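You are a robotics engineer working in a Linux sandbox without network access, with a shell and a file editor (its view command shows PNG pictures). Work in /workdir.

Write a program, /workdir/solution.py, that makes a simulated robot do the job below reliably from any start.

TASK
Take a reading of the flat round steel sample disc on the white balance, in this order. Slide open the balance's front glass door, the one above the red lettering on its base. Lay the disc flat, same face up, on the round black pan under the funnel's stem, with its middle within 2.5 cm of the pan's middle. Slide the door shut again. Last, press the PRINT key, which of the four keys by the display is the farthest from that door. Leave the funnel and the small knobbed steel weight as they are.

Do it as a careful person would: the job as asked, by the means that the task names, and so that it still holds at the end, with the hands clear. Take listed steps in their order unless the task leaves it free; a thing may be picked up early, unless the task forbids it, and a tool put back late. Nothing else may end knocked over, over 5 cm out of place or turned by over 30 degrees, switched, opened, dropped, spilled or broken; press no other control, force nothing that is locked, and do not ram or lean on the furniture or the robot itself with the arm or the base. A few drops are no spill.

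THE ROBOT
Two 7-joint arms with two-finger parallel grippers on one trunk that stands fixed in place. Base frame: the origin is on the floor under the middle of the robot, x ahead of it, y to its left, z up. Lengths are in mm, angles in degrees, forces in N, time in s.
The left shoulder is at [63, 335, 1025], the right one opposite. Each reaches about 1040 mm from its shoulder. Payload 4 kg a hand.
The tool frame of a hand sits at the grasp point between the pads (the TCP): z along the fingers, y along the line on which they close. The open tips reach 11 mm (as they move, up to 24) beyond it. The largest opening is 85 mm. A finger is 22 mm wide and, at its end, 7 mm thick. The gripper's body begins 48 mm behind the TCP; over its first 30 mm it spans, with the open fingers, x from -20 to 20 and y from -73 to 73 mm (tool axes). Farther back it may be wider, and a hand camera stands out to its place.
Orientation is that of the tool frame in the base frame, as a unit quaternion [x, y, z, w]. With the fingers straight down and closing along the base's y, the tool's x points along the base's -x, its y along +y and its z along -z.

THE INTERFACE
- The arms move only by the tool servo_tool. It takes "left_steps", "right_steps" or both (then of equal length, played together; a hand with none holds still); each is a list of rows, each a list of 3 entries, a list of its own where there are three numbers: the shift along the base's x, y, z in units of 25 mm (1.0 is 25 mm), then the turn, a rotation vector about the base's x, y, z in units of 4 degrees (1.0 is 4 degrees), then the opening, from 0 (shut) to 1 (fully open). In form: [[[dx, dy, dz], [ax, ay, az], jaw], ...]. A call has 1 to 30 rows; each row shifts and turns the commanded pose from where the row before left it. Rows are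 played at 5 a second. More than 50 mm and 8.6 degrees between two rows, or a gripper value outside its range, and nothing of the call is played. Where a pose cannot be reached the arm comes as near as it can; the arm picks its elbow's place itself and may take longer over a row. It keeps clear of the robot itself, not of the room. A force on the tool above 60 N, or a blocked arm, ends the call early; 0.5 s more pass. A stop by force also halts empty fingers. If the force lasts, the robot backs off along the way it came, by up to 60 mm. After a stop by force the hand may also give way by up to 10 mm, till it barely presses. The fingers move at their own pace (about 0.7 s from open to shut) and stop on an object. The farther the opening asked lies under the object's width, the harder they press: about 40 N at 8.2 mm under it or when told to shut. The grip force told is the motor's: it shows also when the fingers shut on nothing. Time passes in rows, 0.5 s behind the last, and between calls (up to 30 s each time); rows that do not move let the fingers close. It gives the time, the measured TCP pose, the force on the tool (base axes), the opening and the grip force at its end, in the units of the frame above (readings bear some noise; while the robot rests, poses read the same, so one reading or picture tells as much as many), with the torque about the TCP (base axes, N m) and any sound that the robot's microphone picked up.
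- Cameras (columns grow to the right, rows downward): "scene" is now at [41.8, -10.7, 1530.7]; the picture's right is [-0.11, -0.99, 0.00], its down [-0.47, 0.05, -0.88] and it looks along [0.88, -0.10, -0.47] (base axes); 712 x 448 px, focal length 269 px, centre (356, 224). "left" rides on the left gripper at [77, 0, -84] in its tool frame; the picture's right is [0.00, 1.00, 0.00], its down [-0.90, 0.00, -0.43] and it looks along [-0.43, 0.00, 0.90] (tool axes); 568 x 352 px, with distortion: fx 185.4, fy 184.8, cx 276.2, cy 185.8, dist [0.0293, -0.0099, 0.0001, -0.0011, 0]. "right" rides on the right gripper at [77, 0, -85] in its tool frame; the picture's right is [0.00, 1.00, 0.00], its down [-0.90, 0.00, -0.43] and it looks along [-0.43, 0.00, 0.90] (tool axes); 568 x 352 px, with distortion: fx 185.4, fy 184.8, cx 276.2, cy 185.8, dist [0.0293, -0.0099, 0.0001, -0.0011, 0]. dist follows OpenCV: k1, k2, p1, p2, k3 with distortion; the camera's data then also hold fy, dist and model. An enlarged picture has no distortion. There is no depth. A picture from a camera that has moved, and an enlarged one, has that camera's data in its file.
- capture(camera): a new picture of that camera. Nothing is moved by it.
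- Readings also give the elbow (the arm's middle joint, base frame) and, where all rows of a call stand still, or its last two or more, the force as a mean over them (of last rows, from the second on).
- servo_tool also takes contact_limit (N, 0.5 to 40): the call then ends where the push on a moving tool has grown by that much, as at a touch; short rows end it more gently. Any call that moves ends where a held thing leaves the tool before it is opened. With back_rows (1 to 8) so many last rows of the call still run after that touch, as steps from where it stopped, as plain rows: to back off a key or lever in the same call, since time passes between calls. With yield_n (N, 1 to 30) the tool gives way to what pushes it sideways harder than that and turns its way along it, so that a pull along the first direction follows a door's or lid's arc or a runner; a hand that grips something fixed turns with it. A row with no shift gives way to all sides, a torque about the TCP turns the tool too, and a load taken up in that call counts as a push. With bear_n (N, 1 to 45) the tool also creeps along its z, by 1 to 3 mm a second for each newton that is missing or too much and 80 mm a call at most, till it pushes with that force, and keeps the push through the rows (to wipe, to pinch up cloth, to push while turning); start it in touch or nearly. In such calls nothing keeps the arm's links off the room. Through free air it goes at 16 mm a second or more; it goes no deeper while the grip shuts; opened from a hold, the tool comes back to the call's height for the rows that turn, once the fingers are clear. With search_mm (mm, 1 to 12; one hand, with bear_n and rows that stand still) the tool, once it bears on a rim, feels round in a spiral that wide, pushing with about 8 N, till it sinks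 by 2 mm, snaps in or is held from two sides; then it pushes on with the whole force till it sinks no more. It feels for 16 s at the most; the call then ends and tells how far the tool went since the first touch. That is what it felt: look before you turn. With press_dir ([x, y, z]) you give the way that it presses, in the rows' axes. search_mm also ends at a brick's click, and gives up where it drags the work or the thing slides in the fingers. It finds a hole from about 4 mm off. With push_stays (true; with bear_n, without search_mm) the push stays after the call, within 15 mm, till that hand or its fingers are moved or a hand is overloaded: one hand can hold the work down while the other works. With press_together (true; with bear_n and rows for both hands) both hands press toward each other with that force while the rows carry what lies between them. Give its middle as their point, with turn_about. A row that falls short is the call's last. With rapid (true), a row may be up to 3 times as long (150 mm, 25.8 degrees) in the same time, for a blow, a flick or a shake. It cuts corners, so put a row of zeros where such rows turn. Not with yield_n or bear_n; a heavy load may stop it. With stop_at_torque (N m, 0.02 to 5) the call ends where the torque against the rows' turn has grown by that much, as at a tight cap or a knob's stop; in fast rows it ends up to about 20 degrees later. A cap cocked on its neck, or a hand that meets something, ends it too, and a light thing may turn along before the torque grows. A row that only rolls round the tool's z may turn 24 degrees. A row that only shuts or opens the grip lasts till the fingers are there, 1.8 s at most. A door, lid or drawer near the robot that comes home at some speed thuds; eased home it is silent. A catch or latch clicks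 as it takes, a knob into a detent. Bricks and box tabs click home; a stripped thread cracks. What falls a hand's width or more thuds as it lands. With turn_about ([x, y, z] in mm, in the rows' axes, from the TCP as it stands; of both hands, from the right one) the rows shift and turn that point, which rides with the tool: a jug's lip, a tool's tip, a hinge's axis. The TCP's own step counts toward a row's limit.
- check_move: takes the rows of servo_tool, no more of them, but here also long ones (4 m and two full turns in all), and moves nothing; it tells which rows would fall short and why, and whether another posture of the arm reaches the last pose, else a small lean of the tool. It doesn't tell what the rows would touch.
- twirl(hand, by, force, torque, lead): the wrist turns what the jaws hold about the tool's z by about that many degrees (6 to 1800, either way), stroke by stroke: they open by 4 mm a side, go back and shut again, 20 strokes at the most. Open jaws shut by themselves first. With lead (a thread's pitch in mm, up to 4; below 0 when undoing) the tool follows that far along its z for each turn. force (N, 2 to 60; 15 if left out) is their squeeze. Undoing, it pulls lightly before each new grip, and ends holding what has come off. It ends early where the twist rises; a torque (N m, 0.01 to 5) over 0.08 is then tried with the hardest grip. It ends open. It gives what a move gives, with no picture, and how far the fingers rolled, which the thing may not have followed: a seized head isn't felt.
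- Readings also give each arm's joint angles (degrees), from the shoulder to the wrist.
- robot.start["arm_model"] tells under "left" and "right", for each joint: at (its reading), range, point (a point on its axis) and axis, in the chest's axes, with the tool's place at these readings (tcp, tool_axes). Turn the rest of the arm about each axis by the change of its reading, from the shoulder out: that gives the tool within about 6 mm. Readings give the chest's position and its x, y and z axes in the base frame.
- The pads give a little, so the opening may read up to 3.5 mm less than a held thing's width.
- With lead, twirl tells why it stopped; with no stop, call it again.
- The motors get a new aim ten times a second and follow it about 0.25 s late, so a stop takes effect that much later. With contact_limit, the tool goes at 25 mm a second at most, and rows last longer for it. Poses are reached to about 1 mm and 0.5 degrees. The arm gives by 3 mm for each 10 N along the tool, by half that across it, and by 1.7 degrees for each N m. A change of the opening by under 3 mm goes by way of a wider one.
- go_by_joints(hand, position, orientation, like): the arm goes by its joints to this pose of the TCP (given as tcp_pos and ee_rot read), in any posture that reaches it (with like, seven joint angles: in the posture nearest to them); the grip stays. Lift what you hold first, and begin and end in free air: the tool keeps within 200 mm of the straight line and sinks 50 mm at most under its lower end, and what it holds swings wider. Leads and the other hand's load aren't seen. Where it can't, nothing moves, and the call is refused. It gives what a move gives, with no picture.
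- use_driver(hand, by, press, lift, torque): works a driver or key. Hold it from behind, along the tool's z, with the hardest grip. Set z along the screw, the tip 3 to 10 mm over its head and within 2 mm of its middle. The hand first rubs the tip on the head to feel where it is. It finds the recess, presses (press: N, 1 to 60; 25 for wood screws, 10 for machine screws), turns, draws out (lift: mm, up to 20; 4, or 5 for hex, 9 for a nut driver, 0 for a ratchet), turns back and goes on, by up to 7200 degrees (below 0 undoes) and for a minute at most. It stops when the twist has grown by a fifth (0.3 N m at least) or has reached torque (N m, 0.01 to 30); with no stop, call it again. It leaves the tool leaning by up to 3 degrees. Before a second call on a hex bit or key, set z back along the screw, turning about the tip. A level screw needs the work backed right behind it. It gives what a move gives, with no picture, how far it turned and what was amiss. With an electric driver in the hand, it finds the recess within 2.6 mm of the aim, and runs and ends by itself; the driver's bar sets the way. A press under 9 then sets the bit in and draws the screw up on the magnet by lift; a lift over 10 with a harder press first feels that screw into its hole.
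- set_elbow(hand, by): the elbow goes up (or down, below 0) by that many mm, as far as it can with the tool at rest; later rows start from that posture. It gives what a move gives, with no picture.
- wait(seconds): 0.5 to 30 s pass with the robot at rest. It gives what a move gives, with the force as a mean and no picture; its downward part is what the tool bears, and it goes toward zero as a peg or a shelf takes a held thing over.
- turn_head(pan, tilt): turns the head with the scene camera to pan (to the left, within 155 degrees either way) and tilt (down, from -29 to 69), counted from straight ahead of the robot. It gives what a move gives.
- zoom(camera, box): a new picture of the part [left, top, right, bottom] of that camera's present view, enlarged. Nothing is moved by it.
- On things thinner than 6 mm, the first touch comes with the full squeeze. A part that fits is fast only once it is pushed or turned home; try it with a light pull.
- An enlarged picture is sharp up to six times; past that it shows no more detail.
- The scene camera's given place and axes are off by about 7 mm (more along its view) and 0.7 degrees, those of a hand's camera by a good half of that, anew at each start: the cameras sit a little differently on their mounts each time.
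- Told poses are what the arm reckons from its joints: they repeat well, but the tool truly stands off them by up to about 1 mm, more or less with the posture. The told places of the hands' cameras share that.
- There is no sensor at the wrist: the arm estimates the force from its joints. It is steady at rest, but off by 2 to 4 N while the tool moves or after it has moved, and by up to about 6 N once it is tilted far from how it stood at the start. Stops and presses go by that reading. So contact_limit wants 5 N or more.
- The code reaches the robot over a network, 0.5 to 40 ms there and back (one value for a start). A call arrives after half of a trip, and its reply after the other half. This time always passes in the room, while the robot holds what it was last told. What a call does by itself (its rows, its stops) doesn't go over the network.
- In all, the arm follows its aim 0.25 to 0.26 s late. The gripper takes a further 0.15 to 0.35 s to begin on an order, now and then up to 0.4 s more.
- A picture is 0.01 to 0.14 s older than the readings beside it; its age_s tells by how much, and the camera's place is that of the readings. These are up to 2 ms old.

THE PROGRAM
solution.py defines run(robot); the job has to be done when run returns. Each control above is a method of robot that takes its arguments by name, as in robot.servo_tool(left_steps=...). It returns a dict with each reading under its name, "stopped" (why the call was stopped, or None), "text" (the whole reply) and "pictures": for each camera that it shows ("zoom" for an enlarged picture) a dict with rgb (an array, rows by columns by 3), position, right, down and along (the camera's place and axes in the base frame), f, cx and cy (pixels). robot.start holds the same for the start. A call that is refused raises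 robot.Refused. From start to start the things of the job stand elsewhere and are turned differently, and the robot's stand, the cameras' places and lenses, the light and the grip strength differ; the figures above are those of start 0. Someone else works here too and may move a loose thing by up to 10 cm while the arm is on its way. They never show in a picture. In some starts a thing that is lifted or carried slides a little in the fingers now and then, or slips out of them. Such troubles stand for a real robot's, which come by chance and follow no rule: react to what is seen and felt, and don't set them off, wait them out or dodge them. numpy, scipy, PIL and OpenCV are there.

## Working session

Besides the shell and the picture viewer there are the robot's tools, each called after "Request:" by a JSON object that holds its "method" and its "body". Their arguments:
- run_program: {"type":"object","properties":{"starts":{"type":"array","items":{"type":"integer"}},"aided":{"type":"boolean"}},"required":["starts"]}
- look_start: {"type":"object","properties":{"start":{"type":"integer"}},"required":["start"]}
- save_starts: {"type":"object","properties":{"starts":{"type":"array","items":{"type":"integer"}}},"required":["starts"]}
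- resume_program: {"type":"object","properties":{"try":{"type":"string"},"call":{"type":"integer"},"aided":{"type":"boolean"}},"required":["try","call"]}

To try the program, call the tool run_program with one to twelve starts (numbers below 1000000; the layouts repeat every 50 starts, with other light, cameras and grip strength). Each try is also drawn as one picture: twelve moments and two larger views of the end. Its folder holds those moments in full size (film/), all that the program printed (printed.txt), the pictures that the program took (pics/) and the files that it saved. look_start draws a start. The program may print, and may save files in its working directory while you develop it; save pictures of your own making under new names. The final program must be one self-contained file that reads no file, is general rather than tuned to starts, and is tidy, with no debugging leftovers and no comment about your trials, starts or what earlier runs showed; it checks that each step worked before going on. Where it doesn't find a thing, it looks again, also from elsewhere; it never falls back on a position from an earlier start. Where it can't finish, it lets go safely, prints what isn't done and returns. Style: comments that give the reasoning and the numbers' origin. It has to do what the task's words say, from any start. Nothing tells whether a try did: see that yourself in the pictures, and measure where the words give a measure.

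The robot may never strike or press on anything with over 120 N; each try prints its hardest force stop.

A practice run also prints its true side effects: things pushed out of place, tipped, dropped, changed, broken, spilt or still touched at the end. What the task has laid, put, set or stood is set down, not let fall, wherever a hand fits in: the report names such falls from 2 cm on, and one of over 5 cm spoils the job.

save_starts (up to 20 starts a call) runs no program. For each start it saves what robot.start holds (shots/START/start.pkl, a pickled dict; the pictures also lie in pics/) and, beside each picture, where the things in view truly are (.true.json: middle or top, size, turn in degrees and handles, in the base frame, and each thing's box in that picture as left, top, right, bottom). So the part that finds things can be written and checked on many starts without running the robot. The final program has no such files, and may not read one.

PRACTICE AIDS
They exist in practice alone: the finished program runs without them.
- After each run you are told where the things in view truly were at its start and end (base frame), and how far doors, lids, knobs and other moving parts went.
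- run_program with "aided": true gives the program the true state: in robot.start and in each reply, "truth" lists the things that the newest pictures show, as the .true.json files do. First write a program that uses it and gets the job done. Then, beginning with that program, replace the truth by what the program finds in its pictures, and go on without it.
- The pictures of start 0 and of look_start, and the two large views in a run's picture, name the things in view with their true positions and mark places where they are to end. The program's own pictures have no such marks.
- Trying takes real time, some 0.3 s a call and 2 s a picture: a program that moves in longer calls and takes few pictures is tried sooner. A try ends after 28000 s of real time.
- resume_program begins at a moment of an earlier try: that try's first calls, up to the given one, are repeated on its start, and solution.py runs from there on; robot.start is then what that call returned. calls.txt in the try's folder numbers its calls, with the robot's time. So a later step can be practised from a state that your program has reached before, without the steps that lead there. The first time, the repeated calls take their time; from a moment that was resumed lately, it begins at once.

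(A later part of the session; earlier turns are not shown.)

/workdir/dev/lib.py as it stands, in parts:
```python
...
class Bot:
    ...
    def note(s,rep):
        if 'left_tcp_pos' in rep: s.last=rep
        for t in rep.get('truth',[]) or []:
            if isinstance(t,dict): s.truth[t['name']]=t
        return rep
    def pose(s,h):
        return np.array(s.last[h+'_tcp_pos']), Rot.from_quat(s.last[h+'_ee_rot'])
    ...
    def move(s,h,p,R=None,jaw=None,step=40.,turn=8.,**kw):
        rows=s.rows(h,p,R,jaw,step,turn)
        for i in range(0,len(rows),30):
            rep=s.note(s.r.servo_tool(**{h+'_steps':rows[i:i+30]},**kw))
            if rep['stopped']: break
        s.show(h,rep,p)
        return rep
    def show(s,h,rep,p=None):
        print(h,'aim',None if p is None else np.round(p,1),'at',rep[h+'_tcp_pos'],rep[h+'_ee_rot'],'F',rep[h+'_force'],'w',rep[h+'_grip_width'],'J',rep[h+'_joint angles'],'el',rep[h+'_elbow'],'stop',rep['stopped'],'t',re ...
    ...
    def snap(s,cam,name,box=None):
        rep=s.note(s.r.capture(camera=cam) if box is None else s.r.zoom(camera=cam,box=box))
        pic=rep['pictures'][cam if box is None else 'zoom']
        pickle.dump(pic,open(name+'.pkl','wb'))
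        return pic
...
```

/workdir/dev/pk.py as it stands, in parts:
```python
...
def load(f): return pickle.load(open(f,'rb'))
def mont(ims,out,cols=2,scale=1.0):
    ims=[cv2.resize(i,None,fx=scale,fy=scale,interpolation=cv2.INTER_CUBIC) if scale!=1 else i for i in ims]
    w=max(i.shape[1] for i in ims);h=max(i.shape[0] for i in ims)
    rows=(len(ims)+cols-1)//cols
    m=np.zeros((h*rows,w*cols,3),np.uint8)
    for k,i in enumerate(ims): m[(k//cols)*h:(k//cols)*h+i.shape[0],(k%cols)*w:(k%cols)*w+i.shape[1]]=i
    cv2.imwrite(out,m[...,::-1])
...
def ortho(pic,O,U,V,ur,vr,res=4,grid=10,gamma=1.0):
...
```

View /workdir/pics/v.png

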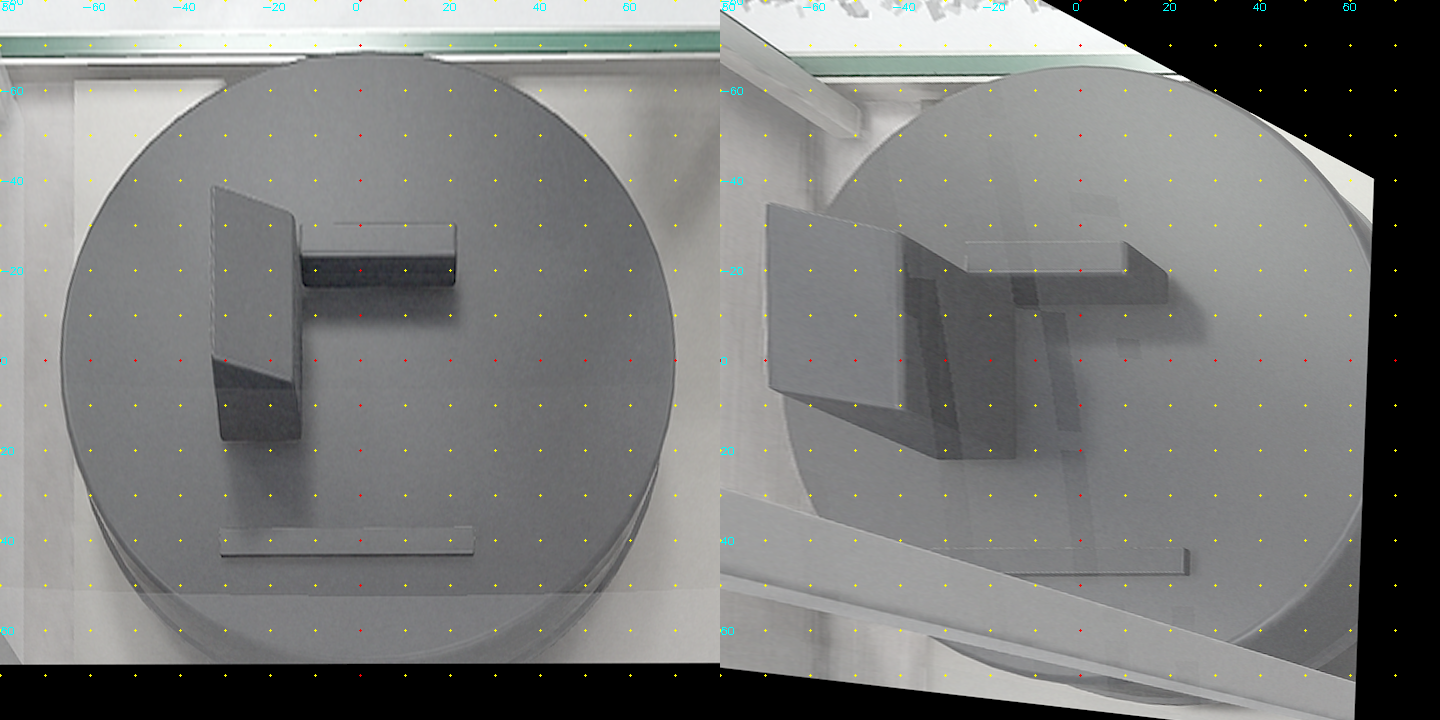

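```bash
cd /workdir && python3 - <<'EOF'
import sys; sys.path.insert(0,'dev')
from pk import *
d='runs/005_start0/'
a=ortho(load(d+'a1.pkl'),[744,70,1000],[0,-1,0],[0,0,-1],(-150,130),(-240,100),res=2.5,gamma=0.8)
b=ortho(load(d+'b1.pkl'),[744,70,1000],[0,-1,0],[0,0,-1],(40,120),(-10,70),res=5,gamma=0.8)
c=ortho(load(d+'c1.pkl'),[744,70,1000],[0,-1,0],[0,0,-1],(-130,-50),(-10,70),res=5,gamma=0.8)
e=ortho(load(d+'e1.pkl'),[744,-16,1000],[1,0,0],[0,0,-1],(-40,40),(-10,70),res=5,gamma=0.8)
m=np.zeros((852,1520,3),np.uint8)
def put(i,x,y): m[y:y+i.shape[0],x:x+i.shape[1]]=i
put(a,0,0);put(c,705,0);put(b,1110,0);put(e,705,410)
mont([m],'pics/v.png',1)
EOF
```

```text
(no output)
```

View /workdir/pics/v.png

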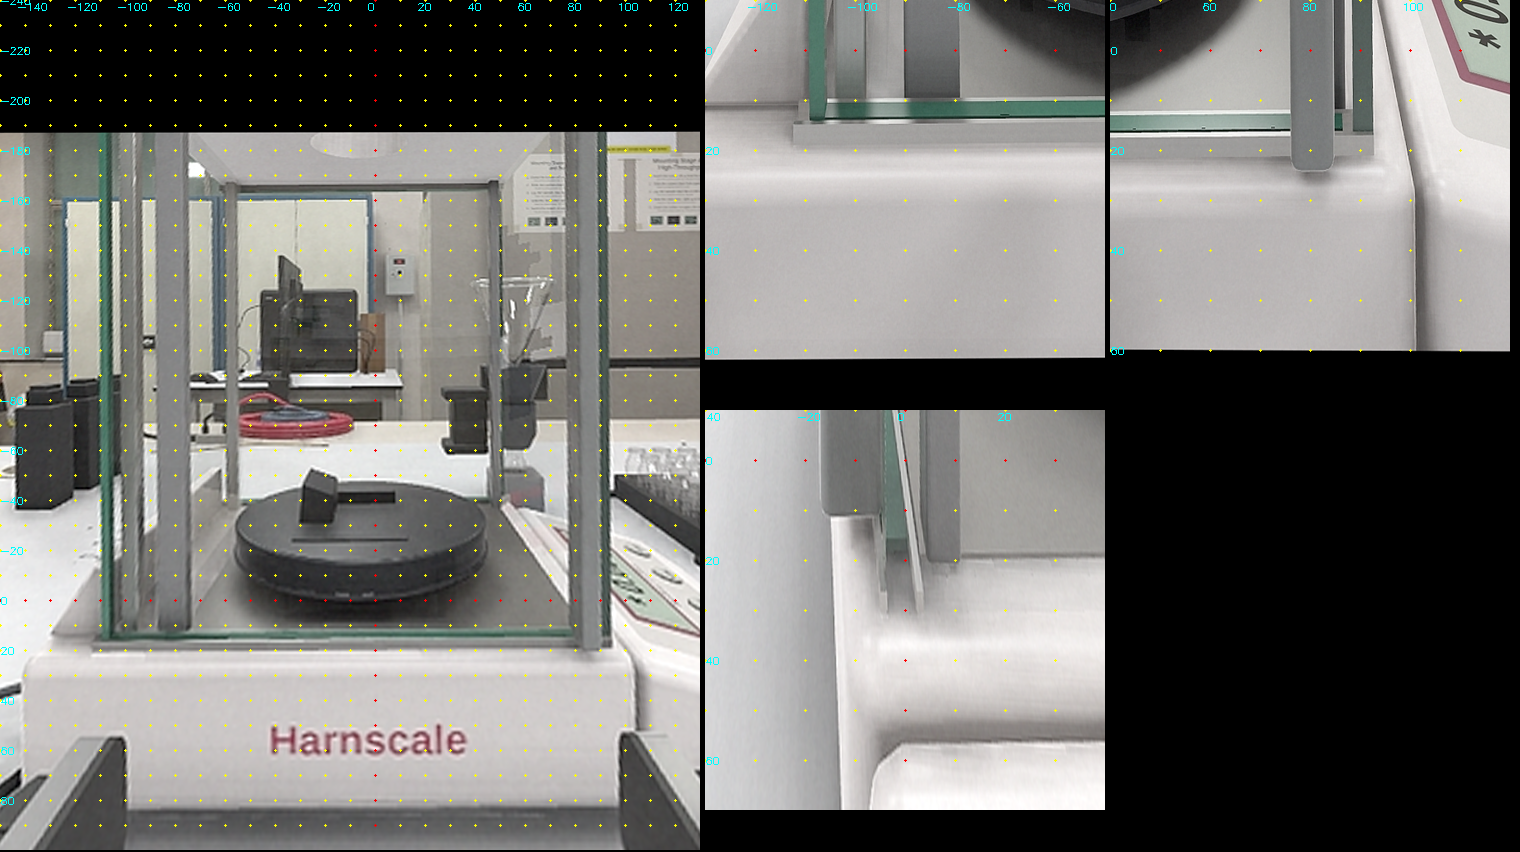

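```bash
cd /workdir && python3 - <<'EOF'
import sys; sys.path.insert(0,'dev')
from pk import *
from scipy.spatial.transform import Rotation as Rot
np.set_printoptions(precision=2,suppress=True,linewidth=200)
ims=[]
for s in range(50):
    d=load(f'shots/{s}/start.pkl')
    for h in ['left','right']:
        p=d['pictures'][h]; R=Rot.from_quat(d[h+'_ee_rot'])
        if h=='right' and s<26: print(s,h,R.inv().apply(p['position']-d[h+'_tcp_pos']),R.inv().apply(p['along']),R.inv().apply(p['right']),p['f'],p['cx'],p['cy'],p.get('dist'),p.get('model'),p['rgb'].shape,d[h+'_ee_rot'], list(d['pictures']))
    if s<12: ims.append(d['pictures']['right']['rgb'])
mont(ims,'pics/v.png',3,0.9)
EOF
```

```text
0 right [ 77.1    0.15 -85.7 ] [-0.43  0.    0.9 ] [ 0.  1. -0.] 185.4 276.2 185.8 [ 0.03 -0.01  0.   -0.    0.  ] radial (352, 568, 3) [0.001, 1.0, 0.0, 0.0] ['scene', 'right', 'left']
1 right [ 76.43  -0.21 -85.75] [-0.43  0.    0.9 ] [ 0.  1. -0.] 185.4 276.2 185.8 [ 0.03 -0.01  0.   -0.    0.  ] radial (352, 568, 3) [0.002, 1.0, 0.0, 0.001] ['scene', 'right', 'left']
2 right [ 77.3   0.1 -85.8] [-0.43 -0.    0.9 ] [0. 1. 0.] 185.4 276.2 185.8 [ 0.03 -0.01  0.   -0.    0.  ] radial (352, 568, 3) [0.0, 1.0, 0.0, 0.0] ['scene', 'right', 'left']
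3 right [ 77.37  -0.15 -85.95] [-0.43  0.    0.9 ] [-0.  1. -0.] 185.4 276.2 185.8 [ 0.03 -0.01  0.   -0.    0.  ] radial (352, 568, 3) [-0.001, 1.0, 0.0, -0.001] ['scene', 'right', 'left']
4 right [ 76.9   0.1 -85.7] [-0.43  0.    0.9 ] [0. 1. 0.] 185.4 276.2 185.8 [ 0.03 -0.01  0.   -0.    0.  ] radial (352, 568, 3) [0.0, 1.0, 0.0, 0.0] ['scene', 'right', 'left']
5 right [ 76.7  -0.5 -85.9] [-0.43 -0.    0.9 ] [0. 1. 0.] 185.4 276.2 185.8 [ 0.03 -0.01  0.   -0.    0.  ] radial (352, 568, 3) [0.0, 1.0, 0.0, 0.0] ['scene', 'right', 'left']
6 right [ 76.6  -0.1 -85.7] [-0.43 -0.    0.9 ] [-0.  1.  0.] 185.4 276.2 185.8 [ 0.03 -0.01  0.   -0.    0.  ] radial (352, 568, 3) [0.0, 1.0, 0.0, 0.0] ['scene', 'right', 'left']
7 right [ 76.96  -0.5  -86.01] [-0.43 -0.    0.9 ] [-0.  1.  0.] 185.4 276.2 185.8 [ 0.03 -0.01  0.   -0.    0.  ] radial (352, 568, 3) [0.0, 1.0, 0.0, 0.002] ['scene', 'right', 'left']
8 right [ 77.3  -0.3 -85.8] [-0.43  0.    0.9 ] [ 0.  1. -0.] 185.4 276.2 185.8 [ 0.03 -0.01  0.   -0.    0.  ] radial (352, 568, 3) [0.0, 1.0, 0.0, 0.0] ['scene', 'right', 'left']
9 right [ 76.3  -0.3 -86. ] [-0.43 -0.    0.9 ] [-0.  1.  0.] 185.4 276.2 185.8 [ 0.03 -0.01  0.   -0.    0.  ] radial (352, 568, 3) [0.0, 1.0, 0.0, 0.0] ['scene', 'right', 'left']
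10 right [ 76.3   -0.11 -86.1 ] [-0.43  0.    0.9 ] [ 0.  1. -0.] 185.4 276.2 185.8 [ 0.03 -0.01  0.   -0.    0.  ] radial (352, 568, 3) [0.002, 1.0, 0.0, 0.0] ['scene', 'right', 'left']
11 right [ 77.3  -0.7 -85.6] [-0.43 -0.    0.9 ] [-0.  1.  0.] 185.4 276.2 185.8 [ 0.03 -0.01  0.   -0.    0.  ] radial (352, 568, 3) [0.0, 1.0, 0.0, 0.0] ['scene', 'right', 'left']
12 right [ 76.6   -0.07 -85.7 ] [-0.43  0.    0.9 ] [ 0.  1. -0.] 185.4 276.2 185.8 [ 0.03 -0.01  0.   -0.    0.  ] radial (352, 568, 3) [0.0, 1.0, -0.001, 0.0] ['scene', 'right', 'left']
13 right [ 77.    -0.85 -85.5 ] [-0.43  0.    0.9 ] [ 0.  1. -0.] 185.4 276.2 185.8 [ 0.03 -0.01  0.   -0.    0.  ] radial (352, 568, 3) [0.001, 1.0, 0.0, 0.0] ['scene', 'right', 'left']
14 right [ 77.5  -0.2 -85.9] [-0.43 -0.    0.9 ] [-0.  1.  0.] 185.4 276.2 185.8 [ 0.03 -0.01  0.   -0.    0.  ] radial (352, 568, 3) [0.0, 1.0, 0.0, 0.0] ['scene', 'right', 'left']
15 right [ 76.43  -0.23 -85.75] [-0.43 -0.    0.9 ] [0. 1. 0.] 185.4 276.2 185.8 [ 0.03 -0.01  0.   -0.    0.  ] radial (352, 568, 3) [0.0, 1.0, 0.001, 0.001] ['scene', 'right', 'left']
16 right [ 76.13  -0.3  -85.95] [-0.43  0.    0.9 ] [ 0.  1. -0.] 185.4 276.2 185.8 [ 0.03 -0.01  0.   -0.    0.  ] radial (352, 568, 3) [0.0, 1.0, 0.0, 0.001] ['scene', 'right', 'left']
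17 right [ 76.67   0.2  -85.85] [-0.43 -0.    0.9 ] [-0.  1.  0.] 185.4 276.2 185.8 [ 0.03 -0.01  0.   -0.    0.  ] radial (352, 568, 3) [0.0, 1.0, 0.0, -0.001] ['scene', 'right', 'left']
18 right [ 76.4   0.1 -85.4] [-0.43 -0.    0.9 ] [-0.  1.  0.] 185.4 276.2 185.8 [ 0.03 -0.01  0.   -0.    0.  ] radial (352, 568, 3) [0.0, 1.0, 0.0, 0.0] ['scene', 'right', 'left']
19 right [ 76.2   -0.15 -85.7 ] [-0.43  0.    0.9 ] [ 0.  1. -0.] 185.4 276.2 185.8 [ 0.03 -0.01  0.   -0.    0.  ] radial (352, 568, 3) [0.001, 1.0, 0.0, 0.0] ['scene', 'right', 'left']
20 right [ 77.3   0.5 -85.6] [-0.43 -0.    0.9 ] [0. 1. 0.] 185.4 276.2 185.8 [ 0.03 -0.01  0.   -0.    0.  ] radial (352, 568, 3) [0.0, 1.0, 0.0, 0.0] ['scene', 'right', 'left']
21 right [ 77.     0.54 -86.1 ] [-0.43 -0.    0.9 ] [-0.  1.  0.] 185.4 276.2 185.8 [ 0.03 -0.01  0.   -0.    0.  ] radial (352, 568, 3) [-0.002, 1.0, -0.001, 0.0] ['scene', 'right', 'left']
22 right [ 77.2   0.3 -85.8] [-0.43 -0.    0.9 ] [-0.  1.  0.] 185.4 276.2 185.8 [ 0.03 -0.01  0.   -0.    0.  ] radial (352, 568, 3) [0.0, 1.0, 0.0, 0.0] ['scene', 'right', 'left']
23 right [ 76.6  -0.4 -85.8] [-0.43  0.    0.9 ] [-0.  1. -0.] 185.4 276.2 185.8 [ 0.03 -0.01  0.   -0.    0.  ] radial (352, 568, 3) [0.0, 1.0, 0.0, 0.0] ['scene', 'right', 'left']
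24 right [ 77.2   0.5 -86. ] [-0.43 -0.    0.9 ] [-0.  1.  0.] 185.4 276.2 185.8 [ 0.03 -0.01  0.   -0.    0.  ] radial (352, 568, 3) [0.0, 1.0, 0.0, 0.0] ['scene', 'right', 'left']
25 right [ 77.3  -0.1 -86.1] [-0.43 -0.    0.9 ] [-0.  1.  0.] 185.4 276.2 185.8 [ 0.03 -0.01  0.   -0.    0.  ] radial (352, 568, 3) [0.0, 1.0, 0.0, 0.0] ['scene', 'right', 'left']
```

View /workdir/pics/v.png

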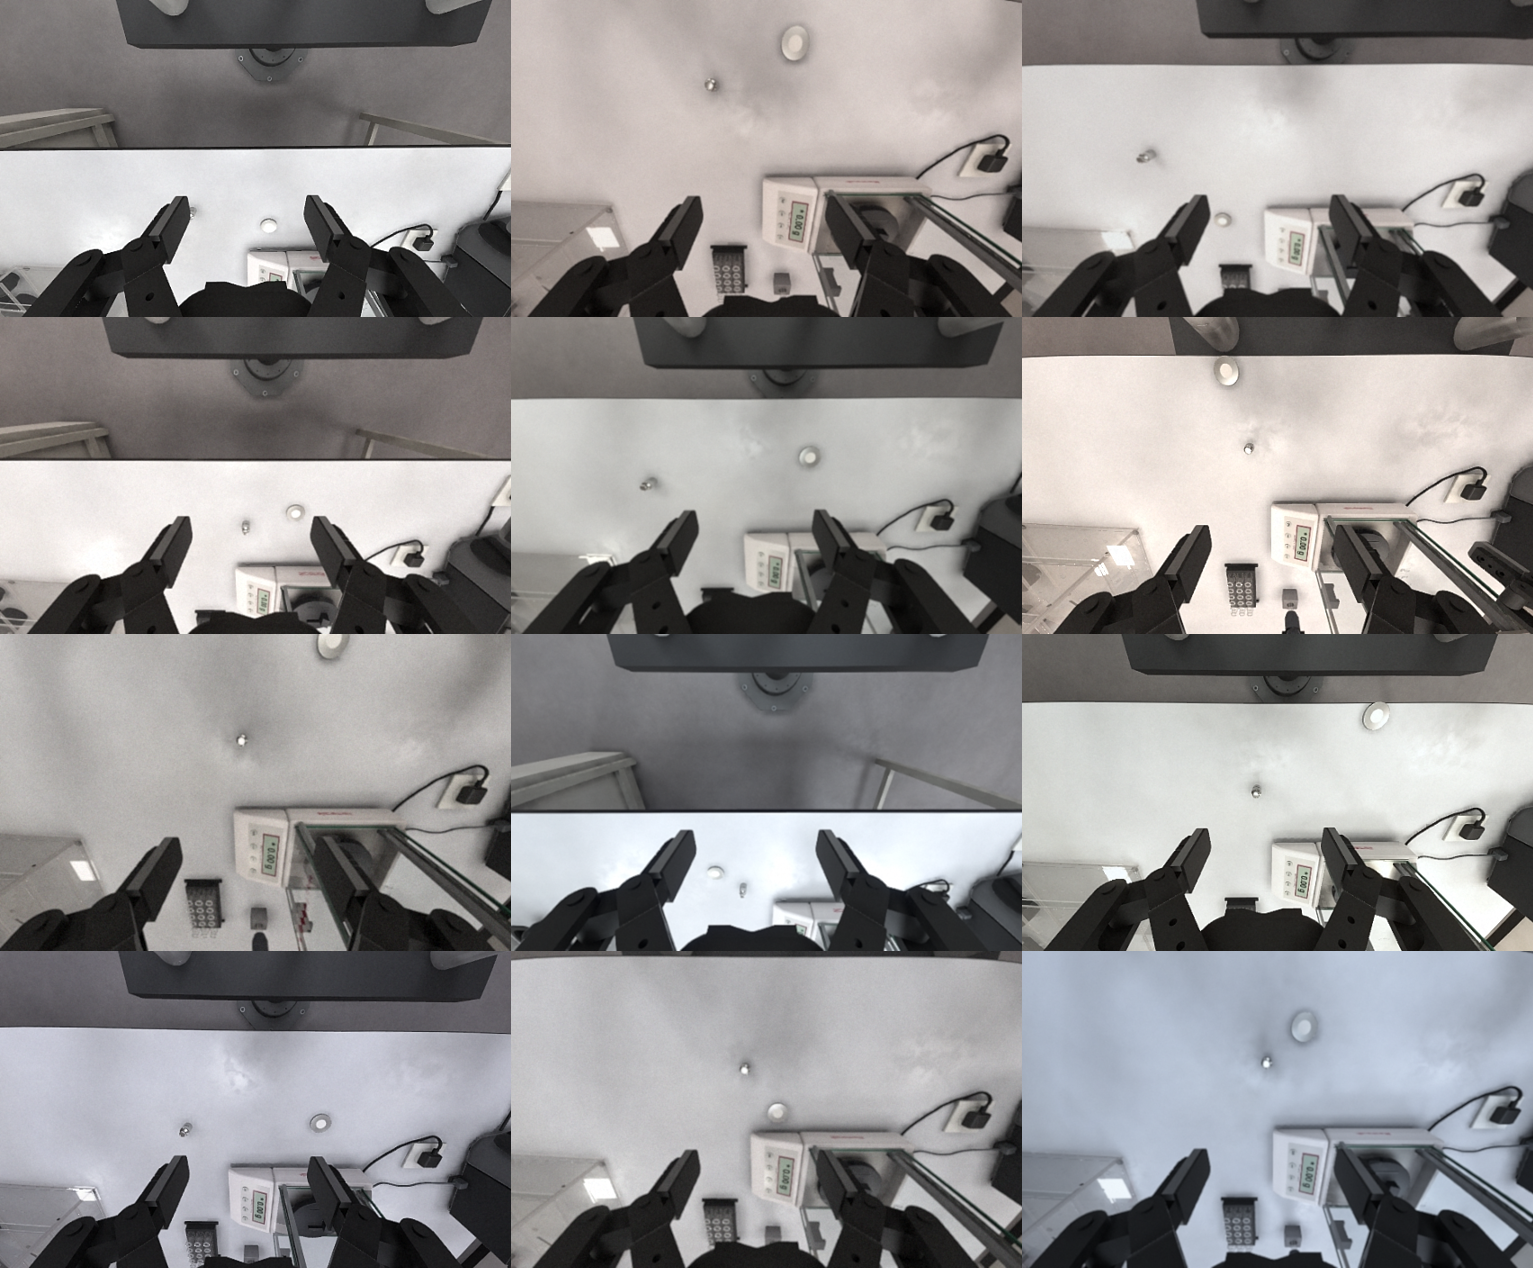

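```bash
cd /workdir && cat > dev/kin.py <<'EOF'
import numpy as np,pickle,json,glob
from scipy.spatial.transform import Rotation as Rot
def tool(pitch, yaw=0.0, roll=0.0):
    R0 = np.array([[0,0,1.0],[0,-1.0,0],[1.0,0,0]])
    return Rot.from_euler('z',yaw,degrees=True)*Rot.from_euler('y',pitch,degrees=True)*Rot.from_matrix(R0)*Rot.from_euler('z',roll,degrees=True)
def rotm(a,t):
    K=np.array([[0,-a[2],a[1]],[a[2],0,-a[0]],[-a[1],a[0],0]]); return np.eye(3)+np.sin(t)*K+(1-np.cos(t))*K@K
class Arm:
    def __init__(s,start,h):
        m=start['arm_model'][h]; C=np.array(start['chest axes']).T; c=np.array(start['chest position'])
        s.at=np.array(m['at']); s.rng=np.array(m['range']); s.pt=np.array(m['point'])@C.T+c; s.ax=np.array(m['axis'])@C.T
        s.ax/=np.linalg.norm(s.ax,axis=1)[:,None]
        s.tcp=C@np.array(m['tcp'])+c; s.R=Rot.from_matrix(C@np.array(m['tool_axes']).T).as_matrix()
    def fk(s,q):
        R=np.eye(3);t=np.zeros(3);P=[];A=[]
        for i in range(7):
            p=R@s.pt[i]+t; a=R@s.ax[i]; P.append(p);A.append(a)
            M=rotm(a,np.radians(q[i]-s.at[i])); R=M@R; t=M@(t-p)+p
        return R@s.tcp+t,R@s.R,np.array(P),np.array(A)
    def ik(s,p,Rt,q,it=60,pref=None):
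        q=np.array(q,float); Rt=Rt.as_matrix()
        mid=s.rng.mean(1); half=(s.rng[:,1]-s.rng[:,0])/2
        for k in range(it):
            x,R,P,A=s.fk(q)
            e=np.r_[(p-x)/300,Rot.from_matrix(Rt@R.T).as_rotvec()]
            J=np.vstack([np.cross(A,x-P).T/300,A.T])
            Ji=J.T@np.linalg.inv(J@J.T+1e-3*np.eye(6))
            dq=np.degrees(Ji@e)
            if pref is not None and k<it-15: dq+=(np.eye(7)-Ji@J)@(pref(q))
            dq*=min(1,12/ (np.abs(dq).max()+1e-9))
            q=np.clip(q+dq,s.rng[:,0],s.rng[:,1])
        x,R,P,A=s.fk(q)
        err=np.linalg.norm(p-x)+300*np.linalg.norm(Rot.from_matrix(Rt@R.T).as_rotvec())
        return q,err,P
def layout(s):
    th={}
    for f in glob.glob(f'/workdir/shots/{s}/pics/000_*.true.json'):
        for t in json.load(open(f))['things']: th[t['name']]=t
    D=np.array(th['balance front door']['centre'])
    return np.array([D[0]+95,D[1]+9,910]),np.array(th['steel sample disc']['centre']),(np.array(th['steel check weight']['centre']) if 'steel check weight' in th else None)
EOF
python3 - <<'EOF'
import sys; sys.path.insert(0,'dev')
from kin import *
np.set_printoptions(precision=0,suppress=True,linewidth=200)
st=pickle.load(open('shots/0/start.pkl','rb'))
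A={h:Arm(st,h) for h in ['left','right']}
x,R,P,_=A['right'].fk([46.9, 50.1, -20.0, 103.2, 123.1, 87.8, -148.0]); print(x,P[3],Rot.from_matrix(R).as_quat()*1000)
import collections
Bs=collections.Counter(tuple(layout(s)[0][:2]) for s in range(50)); print(sorted((tuple(int(a) for a in k),v) for k,v in Bs.items()))
seed={'right':[40,35,-15,95,100,65,-115],'left':[40,35,-15,95,-100,65,-15+60]}
def pref(h):
    return lambda q: np.r_[0,0,-0.15*q[2],0,0,0,0]
for B in [(587,29),(587,179),(687,-71),(787,29),(837,79),(887,129),(937,179)]:
    B=np.r_[B,910]
    for h in A:
        print(B,h)
        for nm,p,R in [('stage',[-175,-15,12],tool(25)),('place',[-42,-15,112],tool(25)),('hand0',[-122,-91,190],tool(20)),('hand1',[-122,69,190],tool(20))]:
            q,e,P=A[h].ik(B+np.array(p),R,seed[h],pref=pref(h)); print('   ',nm,q,round(e,1),'elbow',P[3],'wrist',P[5])
EOF
```

```text
[ 600.   69. 1031.] [ 284.  -99. 1296.] [708.   0. 707.   1.]
[((587, 29), 2), ((587, 79), 1), ((587, 129), 10), ((587, 179), 1), ((637, 79), 4), ((637, 129), 1), ((637, 179), 1), ((687, -71), 1), ((687, 29), 4), ((687, 129), 7), ((737, 79), 4), ((787, 29), 1), ((787, 129), 3), ((837, 79), 5), ((887, 129), 4), ((937, 179), 1)]
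[587  29 910] left
    stage [ 125.   66.   77.  132. -158.    2.   79.] 0.0 elbow [-152.    5. 1189.] wrist [ 131.   14. 1053.]
    place [ 58.  26.   2. 117. -80. -50.  41.] 0.0 elbow [ 162.  175. 1403.] wrist [ 264.   14. 1153.]
    hand0 [122.  48.  84. 108.  27.  22. -85.] 0.0 elbow [-101.   57. 1302.] wrist [ 174.  -62. 1206.]
    hand1 [-55. -43. -79. 130. -22.  -2. -24.] 0.0 elbow [-115.   98. 1329.] wrist [ 174.   98. 1206.]
[587  29 910] right
    stage [  77.   39.   -1.  125.   94.   63. -162.] 0.0 elbow [ 122.  -75. 1354.] wrist [ 131.   14. 1053.]
    place [  59.   28.   -0.  112.   97.   52. -136.] 0.0 elbow [ 168. -162. 1395.] wrist [ 265.   14. 1153.]
    hand0 [  66.   11.   -1.  127.   93.   60. -134.] 0.0 elbow [  97. -259. 1438.] wrist [ 174.  -62. 1206.]
    hand1 [  75.   27.   -0.  100.   83.   66. -123.] 0.0 elbow [ 117. -144. 1398.] wrist [ 174.   98. 1206.]
[587 179 910] left
    stage [ -75. -104.  -58.  145. -115.   71.   48.] 129.5 elbow [-53. -61. 918.] wrist [ 157.  119. 1067.]
    place [ 39.  16.  -0. 136. -53. -45.  25.] 0.0 elbow [ 153.  263. 1430.] wrist [ 264.  164. 1153.]
    hand0 [-55. -44. -80. 129. -24.  -1. -23.] 0.0 elbow [-118.   91. 1322.] wrist [ 174.   88. 1206.]
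    hand1 [ 26. -10.  -7. 145. -56. -38.  35.] 36.6 elbow [  -1.  366. 1440.] wrist [ 182.  243. 1215.]
[587 179 910] right
    stage [  81.   48.   -1.   96.   81.   66. -140.] 0.0 elbow [ 113.  -22. 1306.] wrist [ 132.  164. 1053.]
    place [  67.   42.   -1.   84.   81.   58. -118.] 0.0 elbow [ 174.  -73. 1338.] wrist [ 265.  164. 1153.]
    hand0 [  74.   26.   -0.  102.   83.   66. -124.] 0.0 elbow [ 116. -151. 1402.] wrist [ 174.   88. 1206.]
    hand1 [  78.   45.   -1.   67.   75.   73. -107.] 0.0 elbow [ 125.  -40. 1322.] wrist [ 174.  248. 1206.]
[687 -71 910] left
    stage [ 74.  44.  10. 106. -86. -51.  32.] 0.0 elbow [ 147.   48. 1325.] wrist [ 231.  -86. 1053.]
    place [ 89.  55.  66.  90.   9.  13. -66.] 0.0 elbow [  77.  -18. 1261.] wrist [ 365.  -86. 1153.]
    hand0 [  84.   40.   30.   81.   65.   46. -107.] 0.0 elbow [  97.   58. 1344.] wrist [ 274. -162. 1206.]
    hand1 [107.  48.  85. 111.   6.   5. -58.] 0.0 elbow [ -23.   26. 1304.] wrist [ 274.   -2. 1206.]
[687 -71 910] right
    stage [  54.   36.   -1.  135.  121.   60. -171.] 0.0 elbow [ 210. -130. 1363.] wrist [ 231.  -86. 1053.]
    place [  38.   27.   -0.  114.  117.   40. -142.] 0.0 elbow [ 215. -214. 1398.] wrist [ 365.  -86. 1153.]
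    hand0 [  38.    9.   -0.  130.  119.   42. -142.] 0.0 elbow [ 113. -296. 1441.] wrist [ 274. -162. 1206.]
    hand1 [  56.   22.   -0.  110.   96.   52. -128.] 0.0 elbow [ 151. -202. 1415.] wrist [ 274.   -2. 1206.]
[787  29 910] left
    stage [  91.   63.   69.  114. -175.   13.  110.] 0.0 elbow [  66.  -49. 1209.] wrist [ 331.   14. 1053.]
    place [ 71.  52.  60.  91. -46.   2.  -1.] 0.0 elbow [ 178.   19. 1282.] wrist [ 465.   14. 1153.]
    hand0 [ 88.  49.  69.  89.  22.  13. -72.] 0.0 elbow [  81.    9. 1296.] wrist [ 374.  -62. 1206.]
    hand1 [ 42.  22.   7. 110. -65. -35.  44.] 0.0 elbow [ 181.  230. 1415.] wrist [ 374.   98. 1206.]
[787  29 910] right
    stage [  51.   44.   -0.  108.  113.   51. -151.] 0.0 elbow [ 245. -107. 1330.] wrist [ 332.   14. 1053.]
    place [  40.   41.   -0.   85.   97.   36. -118.] 0.0 elbow [ 276. -155. 1340.] wrist [ 465.   14. 1153.]
    hand0 [  40.   24.   -0.  106.  108.   40. -129.] 0.0 elbow [ 195. -223. 1408.] wrist [ 374.  -62. 1206.]
    hand1 [  53.   38.   -0.   81.   88.   49. -112.] 0.0 elbow [ 217. -127. 1358.] wrist [ 374.   98. 1206.]
[837  79 910] left
    stage [  79.   61.   65.  114. -175.   20.  116.] 0.0 elbow [ 137.  -31. 1226.] wrist [ 381.   64. 1053.]
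    place [ 33.  41.   5.  86. -74. -26.  56.] 0.0 elbow [ 294.  183. 1342.] wrist [ 514.   64. 1153.]
    hand0 [ 80.  49.  69.  90.  -5.   6. -43.] 0.0 elbow [ 124.   14. 1296.] wrist [ 424.  -12. 1206.]
    hand1 [ 28.  24.   2. 107. -55. -30.  41.] 0.0 elbow [ 211.  257. 1410.] wrist [ 424.  148. 1206.]
[837  79 910] right
    stage [  50.   49.   -0.   93.  106.   47. -139.] 0.0 elbow [ 266.  -89. 1302.] wrist [ 382.   64. 1053.]
    place [  41.   50.   -0.   67.   84.   37. -102.] 0.0 elbow [ 308. -125. 1296.] wrist [ 515.   64. 1153.]
    hand0 [  41.   32.   -0.   92.  100.   39. -120.] 0.0 elbow [ 232. -188. 1382.] wrist [ 424.  -12. 1206.]
    hand1 [  52.   47.   -0.   63.   81.   49. -100.] 0.0 elbow [ 251.  -91. 1314.] wrist [ 424.  148. 1206.]
[887 129 910] left
    stage [  67.   57.   59.  111. -175.   26.  124.] 0.3 elbow [ 209.    5. 1247.] wrist [ 431.  114. 1053.]
    place [ 24.  43.   2.  81. -71. -21.  58.] 0.0 elbow [ 326.  215. 1330.] wrist [ 564.  114. 1153.]
    hand0 [ 69.  46.  62.  88. -31.   1. -12.] 0.0 elbow [ 178.   45. 1311.] wrist [ 474.   38. 1206.]
    hand1 [ 17.  27.  -1. 102. -45. -24.  36.] 0.0 elbow [ 242.  280. 1401.] wrist [ 474.  198. 1206.]
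[887 129 910] right
    stage [  50.   55.   -0.   77.   97.   45. -126.] 0.0 elbow [ 288.  -69. 1264.] wrist [ 432.  114. 1053.]
    place [ 41.  61.  -1.  43.  69.  41. -82.] 0.0 elbow [ 341.  -93. 1230.] wrist [ 565.  114. 1153.]
    hand0 [  41.   40.   -0.   76.   91.   39. -107.] 0.0 elbow [ 268. -154. 1345.] wrist [ 474.   38. 1206.]
    hand1 [ 52.  59.  -1.  38.  71.  52. -83.] 0.0 elbow [ 287.  -52. 1244.] wrist [ 474.  198. 1206.]
[937 179 910] left
    stage [  52.   54.   50.  107. -175.   28.  134.] 1.0 elbow [ 276.   62. 1268.] wrist [ 481.  164. 1053.]
    place [ 19.  47.   4.  74. -74. -14.  64.] 0.0 elbow [ 353.  238. 1312.] wrist [ 614.  164. 1153.]
    hand0 [ 54.  43.  47.  85. -61.  -3.  28.] 0.0 elbow [ 236.  103. 1332.] wrist [ 524.   88. 1206.]
    hand1 [  7.  31.  -4.  94. -36. -19.  33.] 0.0 elbow [ 274.  308. 1387.] wrist [ 524.  248. 1206.]
[937 179 910] right
    stage [  49.   64.   -1.   56.   85.   44. -108.] 0.0 elbow [ 311.  -48. 1210.] wrist [ 482.  164. 1053.]
    place [ 41.  85.   2.   2.  43.  59. -47.] 219.6 elbow [ 378.  -57. 1058.] wrist [ 610.  155. 1071.]
    hand0 [ 42.  50.  -1.  56.  79.  40. -92.] 0.0 elbow [ 305. -119. 1294.] wrist [ 524.   88. 1206.]
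    hand1 [ 51.  83.   0.   2.  52.  66. -50.] 279.5 elbow [ 327.   -8. 1073.] wrist [ 519.  239. 1098.]
```

```bash
cd /workdir && cat > dev/e2.py <<'EOF'
def tip(w): return np.sqrt(57.5**2-(37-(85-w)/2)**2)-33
def run(robot):
    b=Bot(robot); h='right'
    D=np.array(b.truth['balance front door']['centre']); B=np.array([D[0]+95,D[1]+9,910])
    disc=np.array(b.truth['steel sample disc']['centre'])
    p,R=b.pose('left'); b.move('left',[300,570,1200],Rot.from_euler('z',75,degrees=True)*R)
    p,R=b.pose('right')
    b.move('right',p,tool(90,90))
    b.move('right',[380,-150,1200],tool(50,0))
    b.snap(h,'look0')
    T=tool(25)
    rows=b.rows(h,B+[-230,-40,190],T,step=4000,turn=400)+[[[0,0,-100],[0,0,0],1]]
    r=robot.check_move(right_steps=rows[:1]+[[[20,0,0],[0,0,0],1]]); print(r)
    b.move(h,B+[-230,-40,190],T); b.snap(h,'look1')
    w=24
    corner=lambda w,sx: T.apply([11*sx,0,tip(w)])
    b.move(h,B+[-125,-91,160]-corner(w,1),T,jaw=w/85); b.snap(h,'h0')
    r=b.move(h,B+[-92,-91,160]-corner(w,1),T,step=3,contact_limit=6); print(r['text'].split('\n')[0], 'tip at',b.pose(h)[0]+corner(w,1)-B)
    p,_=b.pose(h); b.move(h,p+[-2.5,0,0]); b.snap(h,'h1')
    p,_=b.pose(h)
    r=b.move(h,p+[0,80,0],step=5,contact_limit=12); print(r['text'].split('\n')[0]); 
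    r=b.move(h,p+[0,176,0],step=5,contact_limit=8); print(r['text'].split('\n')[0], b.pose(h)[0]-B); b.snap(h,'h2')
    p,_=b.pose(h); b.move(h,p+[0,-6,0]); b.move(h,p+[-60,-6,0])
    b.move(h,B+[-170,-15,180],T,jaw=66/85); b.snap(h,'open')
    print(b.truth['balance front door'])
    # pick
    g=disc+[3,0,-4]-corner(50,-1)
    b.move(h,g+[-40,0,100],T); b.snap(h,'d0')
    b.move(h,g+[0,0,20],T); b.snap(h,'d1')
    r=b.move(h,g+[0,0,-8],T,step=2,contact_limit=6); print(r['text'].split('\n')[0],'corner at',b.pose(h)[0]+corner(66,-1)-B)
    p,_=b.pose(h); b.move(h,p+[0,0,2.5]); b.snap(h,'d2')
    r=b.note(robot.servo_tool(right_steps=[[[0,0,0],[0,0,0],0.0]])); b.jaw[h]=0.0; b.show(h,r); b.snap(h,'d3')
    p,_=b.pose(h); off=disc-p; print('off',off,T.inv().apply(off))
    b.move(h,p+[0,0,20],step=5); b.snap(h,'d4'); print(b.truth['steel sample disc'])
    b.move(h,B+[-160,-15,115]-off,T,step=20); b.snap(h,'d5'); print(b.truth['steel sample disc'])
    b.move(h,B+[-32,-15,112]-off,T,step=5,contact_limit=7); b.snap(h,'p0'); print(b.truth['steel sample disc'])
    r=b.move(h,B+[-32,-15,92]-off,T,step=1,contact_limit=5); b.snap(h,'p1'); print(r['text'].split('\n')[0],b.pose(h)[0]+off-B,b.truth['steel sample disc'],b.truth.get('weighing pan'))
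    p,_=b.pose(h); b.move(h,p+[0,0,2])
    r=b.note(robot.servo_tool(right_steps=[[[0,0,0],[0,0,0],58/85]])); b.jaw[h]=58/85; b.show(h,r); b.snap(h,'p2'); print(b.truth['steel sample disc'])
    p,_=b.pose(h); b.move(h,p+[-50,0,8],step=5); b.snap(h,'p3'); print(b.truth['steel sample disc'])
    w=16
    b.move(h,B+[-70,-14,103]-corner(w,-1),T,jaw=w/85,step=3); b.snap(h,'n0')
    b.move(h,B+[-64,-14,99.5]-corner(w,-1),T,step=3)
    r=b.move(h,B+[-28,-14,99.5]-corner(w,-1),T,step=2,contact_limit=5); b.snap(h,'n1'); print(r['text'].split('\n')[0],b.pose(h)[0]+corner(w,-1)-B,b.truth['steel sample disc'],b.truth.get('weighing pan'))
    p,_=b.pose(h); b.move(h,p+[-40,0,10],step=5); b.snap(h,'n2')
    b.move(h,p+[-120,0,30],step=15)
    w=24
    b.move(h,B+[-125,69,160]-corner(w,1),T,jaw=w/85); b.snap(h,'c0')
    b.move(h,B+[-100,69,160]-corner(w,1),T,step=3,contact_limit=6)
    p,_=b.pose(h)
    r=b.move(h,p+[0,-140,0],step=5,contact_limit=12)
    r=b.move(h,p+[0,-176,0],step=3,contact_limit=7); print(r['text'].split('\n')[0],b.pose(h)[0]-B); b.snap(h,'c1')
    p,_=b.pose(h); b.move(h,p+[0,6,0]); b.move(h,p+[-60,6,0]); b.snap(h,'c2')
    K=B+[60,-185,51]; n=np.array([0,-0.28,0.96])
    TK=Rot.from_euler('x',16,degrees=True)*tool(35,0)
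    ck=TK.apply([-11,0,tip(0)])
    b.move(h,B+[-190,-230,160],TK,jaw=0.0)
    b.move(h,K+n*50-ck,TK); b.snap(h,'k0')
    b.move(h,K+n*10-ck,TK); b.snap(h,'k1')
    r=b.move(h,K-n*8-ck,TK,step=1.5,contact_limit=7); print(r['text'],b.pose(h)[0]+ck-K); b.snap(h,'k2'); print(b.truth.get('balance print key'))
    r=b.move(h,K+n*50-ck,TK); print(r['text'].split('\n')[0]); b.snap(h,'k3')
    b.move(h,B+[-190,-230,200],TK)
EOF
cat dev/lib.py dev/e2.py > solution.py
```

```text
(no output)
```

Request:
{"method": "run_program", "body": {"starts": [0], "aided": true}}

```text
start 0: the program ran to its end; ended at 93 s after 68 calls; force stops 0; side effects: none; picture: runs/006_start0/film.png
truly, at the start (base frame, mm): balance front door middle [742.0, 70.0, 1099.0], slid to 0.0 (shut 0.0, open 160.0); steel sample disc middle [638.0, -88.0, 914.0], turned 7.0 degrees; middle of the weighing pan top [825.0, 66.0, 1006.0], turned -90.0 degrees; steel check weight middle [580.0, -305.0, 930.0], turned -90.0 degrees
truly, at the end (base frame, mm): balance front door middle [742.0, 70.0, 1099.0], slid to 0.0 (shut 0.0, open 160.0); steel sample disc middle [827.0, 66.0, 1010.0], turned 9.0 degrees; middle of the weighing pan top [825.0, 66.0, 1006.0], turned -90.0 degrees; balance print key middle [897.0, -105.0, 959.0], slid to -0.0 (shut 0.0, open 2.0); balance power key middle [777.0, -105.0, 959.0], slid to -0.0 (shut 0.0, open 2.0); balance tare key middle [817.0, -105.0, 959.0], slid to -0.0 (shut 0.0, open 2.0); steel check weight middle [580.0, -305.0, 930.0], turned -90.0 degrees; balance calibrate key middle [857.0, -105.0, 959.0], slid to -0.0 (shut 0.0, open 2.0); analytical balance middle [837.0, 42.0, 1072.0], turned -90.0 degrees; weighing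 pan middle [837.0, 79.0, 998.0], slid to 0.2 (shut 0.0, open 3.0); control pendant plug middle [475.0, 550.0, 922.0], turned -90.0 degrees; sample number dial middle [595.0, 597.0, 1050.0], turned to 0.0 degrees (shut 0.0, open 180.0); control pendant cord middle [497.0, 532.0, 919.0]; red stop button middle [637.0, 505.0, 1117.0], slid to 0.0 (shut 0.0, open 5.0); balance far door middle [934.0, 66.0, 1089.0], slid to 0.0 (shut 0.0, open 160.0); glass vial middle [1010.0, -228.0, 942.0], turned -90.0 degrees
truly, parts that move: balance front door slides from 0 (shut) to 160 (open) mm: 0 at the start, 0 to 160 on the way, 0 at the end; sample number dial turns from 0 (shut) to 180 (open) degrees: 0 at the start, 0 to 0 on the way, 0 at the end; red stop button slides from 0 (shut) to 5 (open) mm: 0 at the start, 0 to 0 on the way, 0 at the end; balance print key slides from 0 (shut) to 2 (open) mm: -0 at the start, -0 to -0 on the way, -0 at the end; weighing pan slides from 0 (shut) to 3 (open) mm: 0 at the start, 0 to 0.5 on the way, 0.2 at the end; balance power key slides from 0 (shut) to 2 (open) mm: -0 at the start, -0 to -0 on the way, -0 at the end; balance tare key slides from 0 (shut) to 2 (open) mm: -0 at the start, -0 to -0 on the way, -0 at the end; balance calibrate key slides from 0 (shut) to 2 (open) mm: -0 at the start, -0 to -0 on the way, -0 at the end
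80.0
right aim [ 650.2  -15.5 1070.4] at [650.4, -15.5, 1070.4] [0.843, 0.001, 0.538, 0.0] F [-0.2, -0.7, 0.4] w 24.2 J [30.3, 29.7, -21.7, 100.4, 100.6, 50.0, -119.2] el [241.0, -231.1, 1391.0] stop None t 81.0
right aim [ 647. -151. 1070.] at [647.2, -150.6, 1070.1] [0.878, -0.063, 0.457, -0.123] F [1.4, -1.3, 0.4] w 0.0 J [4.8, 16.3, -20.5, 111.7, 104.7, 15.0, -127.2] el [175.9, -325.8, 1428.9] stop None t 83.1
right aim [ 883.5 -126.3 1031. ] at [884.2, -125.1, 1029.8] [0.878, -0.064, 0.458, -0.125] F [-1.1, -2.3, -0.9] w 0.0 J [1.8, 48.9, -28.7, 66.0, 69.2, 21.3, -74.5] el [374.9, -325.8, 1304.2] stop None t 85.1
right aim [ 883.5 -115.1  992.6] at [883.0, -116.2, 993.3] [0.878, -0.066, 0.458, -0.125] F [-1.8, -1.4, -0.6] w 0.0 J [6.1, 49.9, -20.6, 68.4, 74.3, 16.3, -84.6] el [379.1, -302.0, 1296.9] stop None t 86.8
right aim [ 883.5 -110.1  975.3] at [883.5, -111.5, 981.6] [0.877, -0.066, 0.461, -0.121] F [-3.5, -2.4, 4.8] w 0.0 J [8.0, 50.6, -17.9, 68.9, 79.1, 15.3, -90.9] el [382.0, -291.0, 1293.0] stop None t 89.9
clock: 89.9
left_tcp_pos: [299.0, 569.3, 1199.9]
left_ee_rot: [-0.609, 0.793, 0.001, 0.001]
left_force: [-0.2, -2.3, -0.6]
left_ft_torque: [0.33, -0.08, -0.14]
left_grip_width: 85.0
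left_grip_force: 0.1
left_joint angles: [-12.5, 3.8, 36.3, 74.9, -2.2, 101.9, 153.2]
left_elbow: [90.0, 343.0, 1444.1]
right_tcp_pos: [883.5, -111.5, 981.6]
right_ee_rot: [0.877, -0.066, 0.461, -0.121]
right_force: [-3.5, -2.4, 4.8]
right_ft_torque: [0.05, -0.29, 0.14]
right_grip_width: 0.0
right_grip_force: 29.4
right_joint angles: [8.0, 50.6, -17.9, 68.9, 79.1, 15.3, -90.9]
right_elbow: [382.0, -291.0, 1293.0]
right joints allow a turn about the tool's z of: [210.0, -260.0]
chest position: [-0.3, 0.1, 1024.8]
chest axes: [[1.0, 0.0, 0.0002], [0.0, 1.0, 0.0], [-0.0002, 0.0, 1.0]]
head pan, tilt: [-6.2, 28.0]
heard: click [ 0.04391656  0.8154232  -1.4244981 ]
{'name': 'balance print key', 'centre': [897.0, -105.0, 959.0], 'handles': [[897.0, -106.0, 961.0]], 'moves': 'slides', 'axis': [0.0, 0.28, -0.96], 'now': -0.0, 'shut_open': [0.0, 2.0]}
right aim [ 883.5 -126.3 1031. ] at [882.7, -125.1, 1025.6] [0.881, -0.063, 0.454, -0.122] F [-0.3, -0.6, -0.3] w 0.0 J [1.8, 49.1, -29.0, 65.9, 68.5, 22.0, -73.4] el [376.1, -326.0, 1302.1] stop None t 91.0
clock: 91.0
right aim [ 647. -151. 1110.] at [646.5, -150.7, 1109.3] [0.879, -0.064, 0.457, -0.124] F [-0.4, 1.1, -2.4] w 0.0 J [4.1, 12.9, -20.6, 107.6, 75.0, 13.9, -97.4] el [151.7, -329.1, 1435.2] stop None t 92.9
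```

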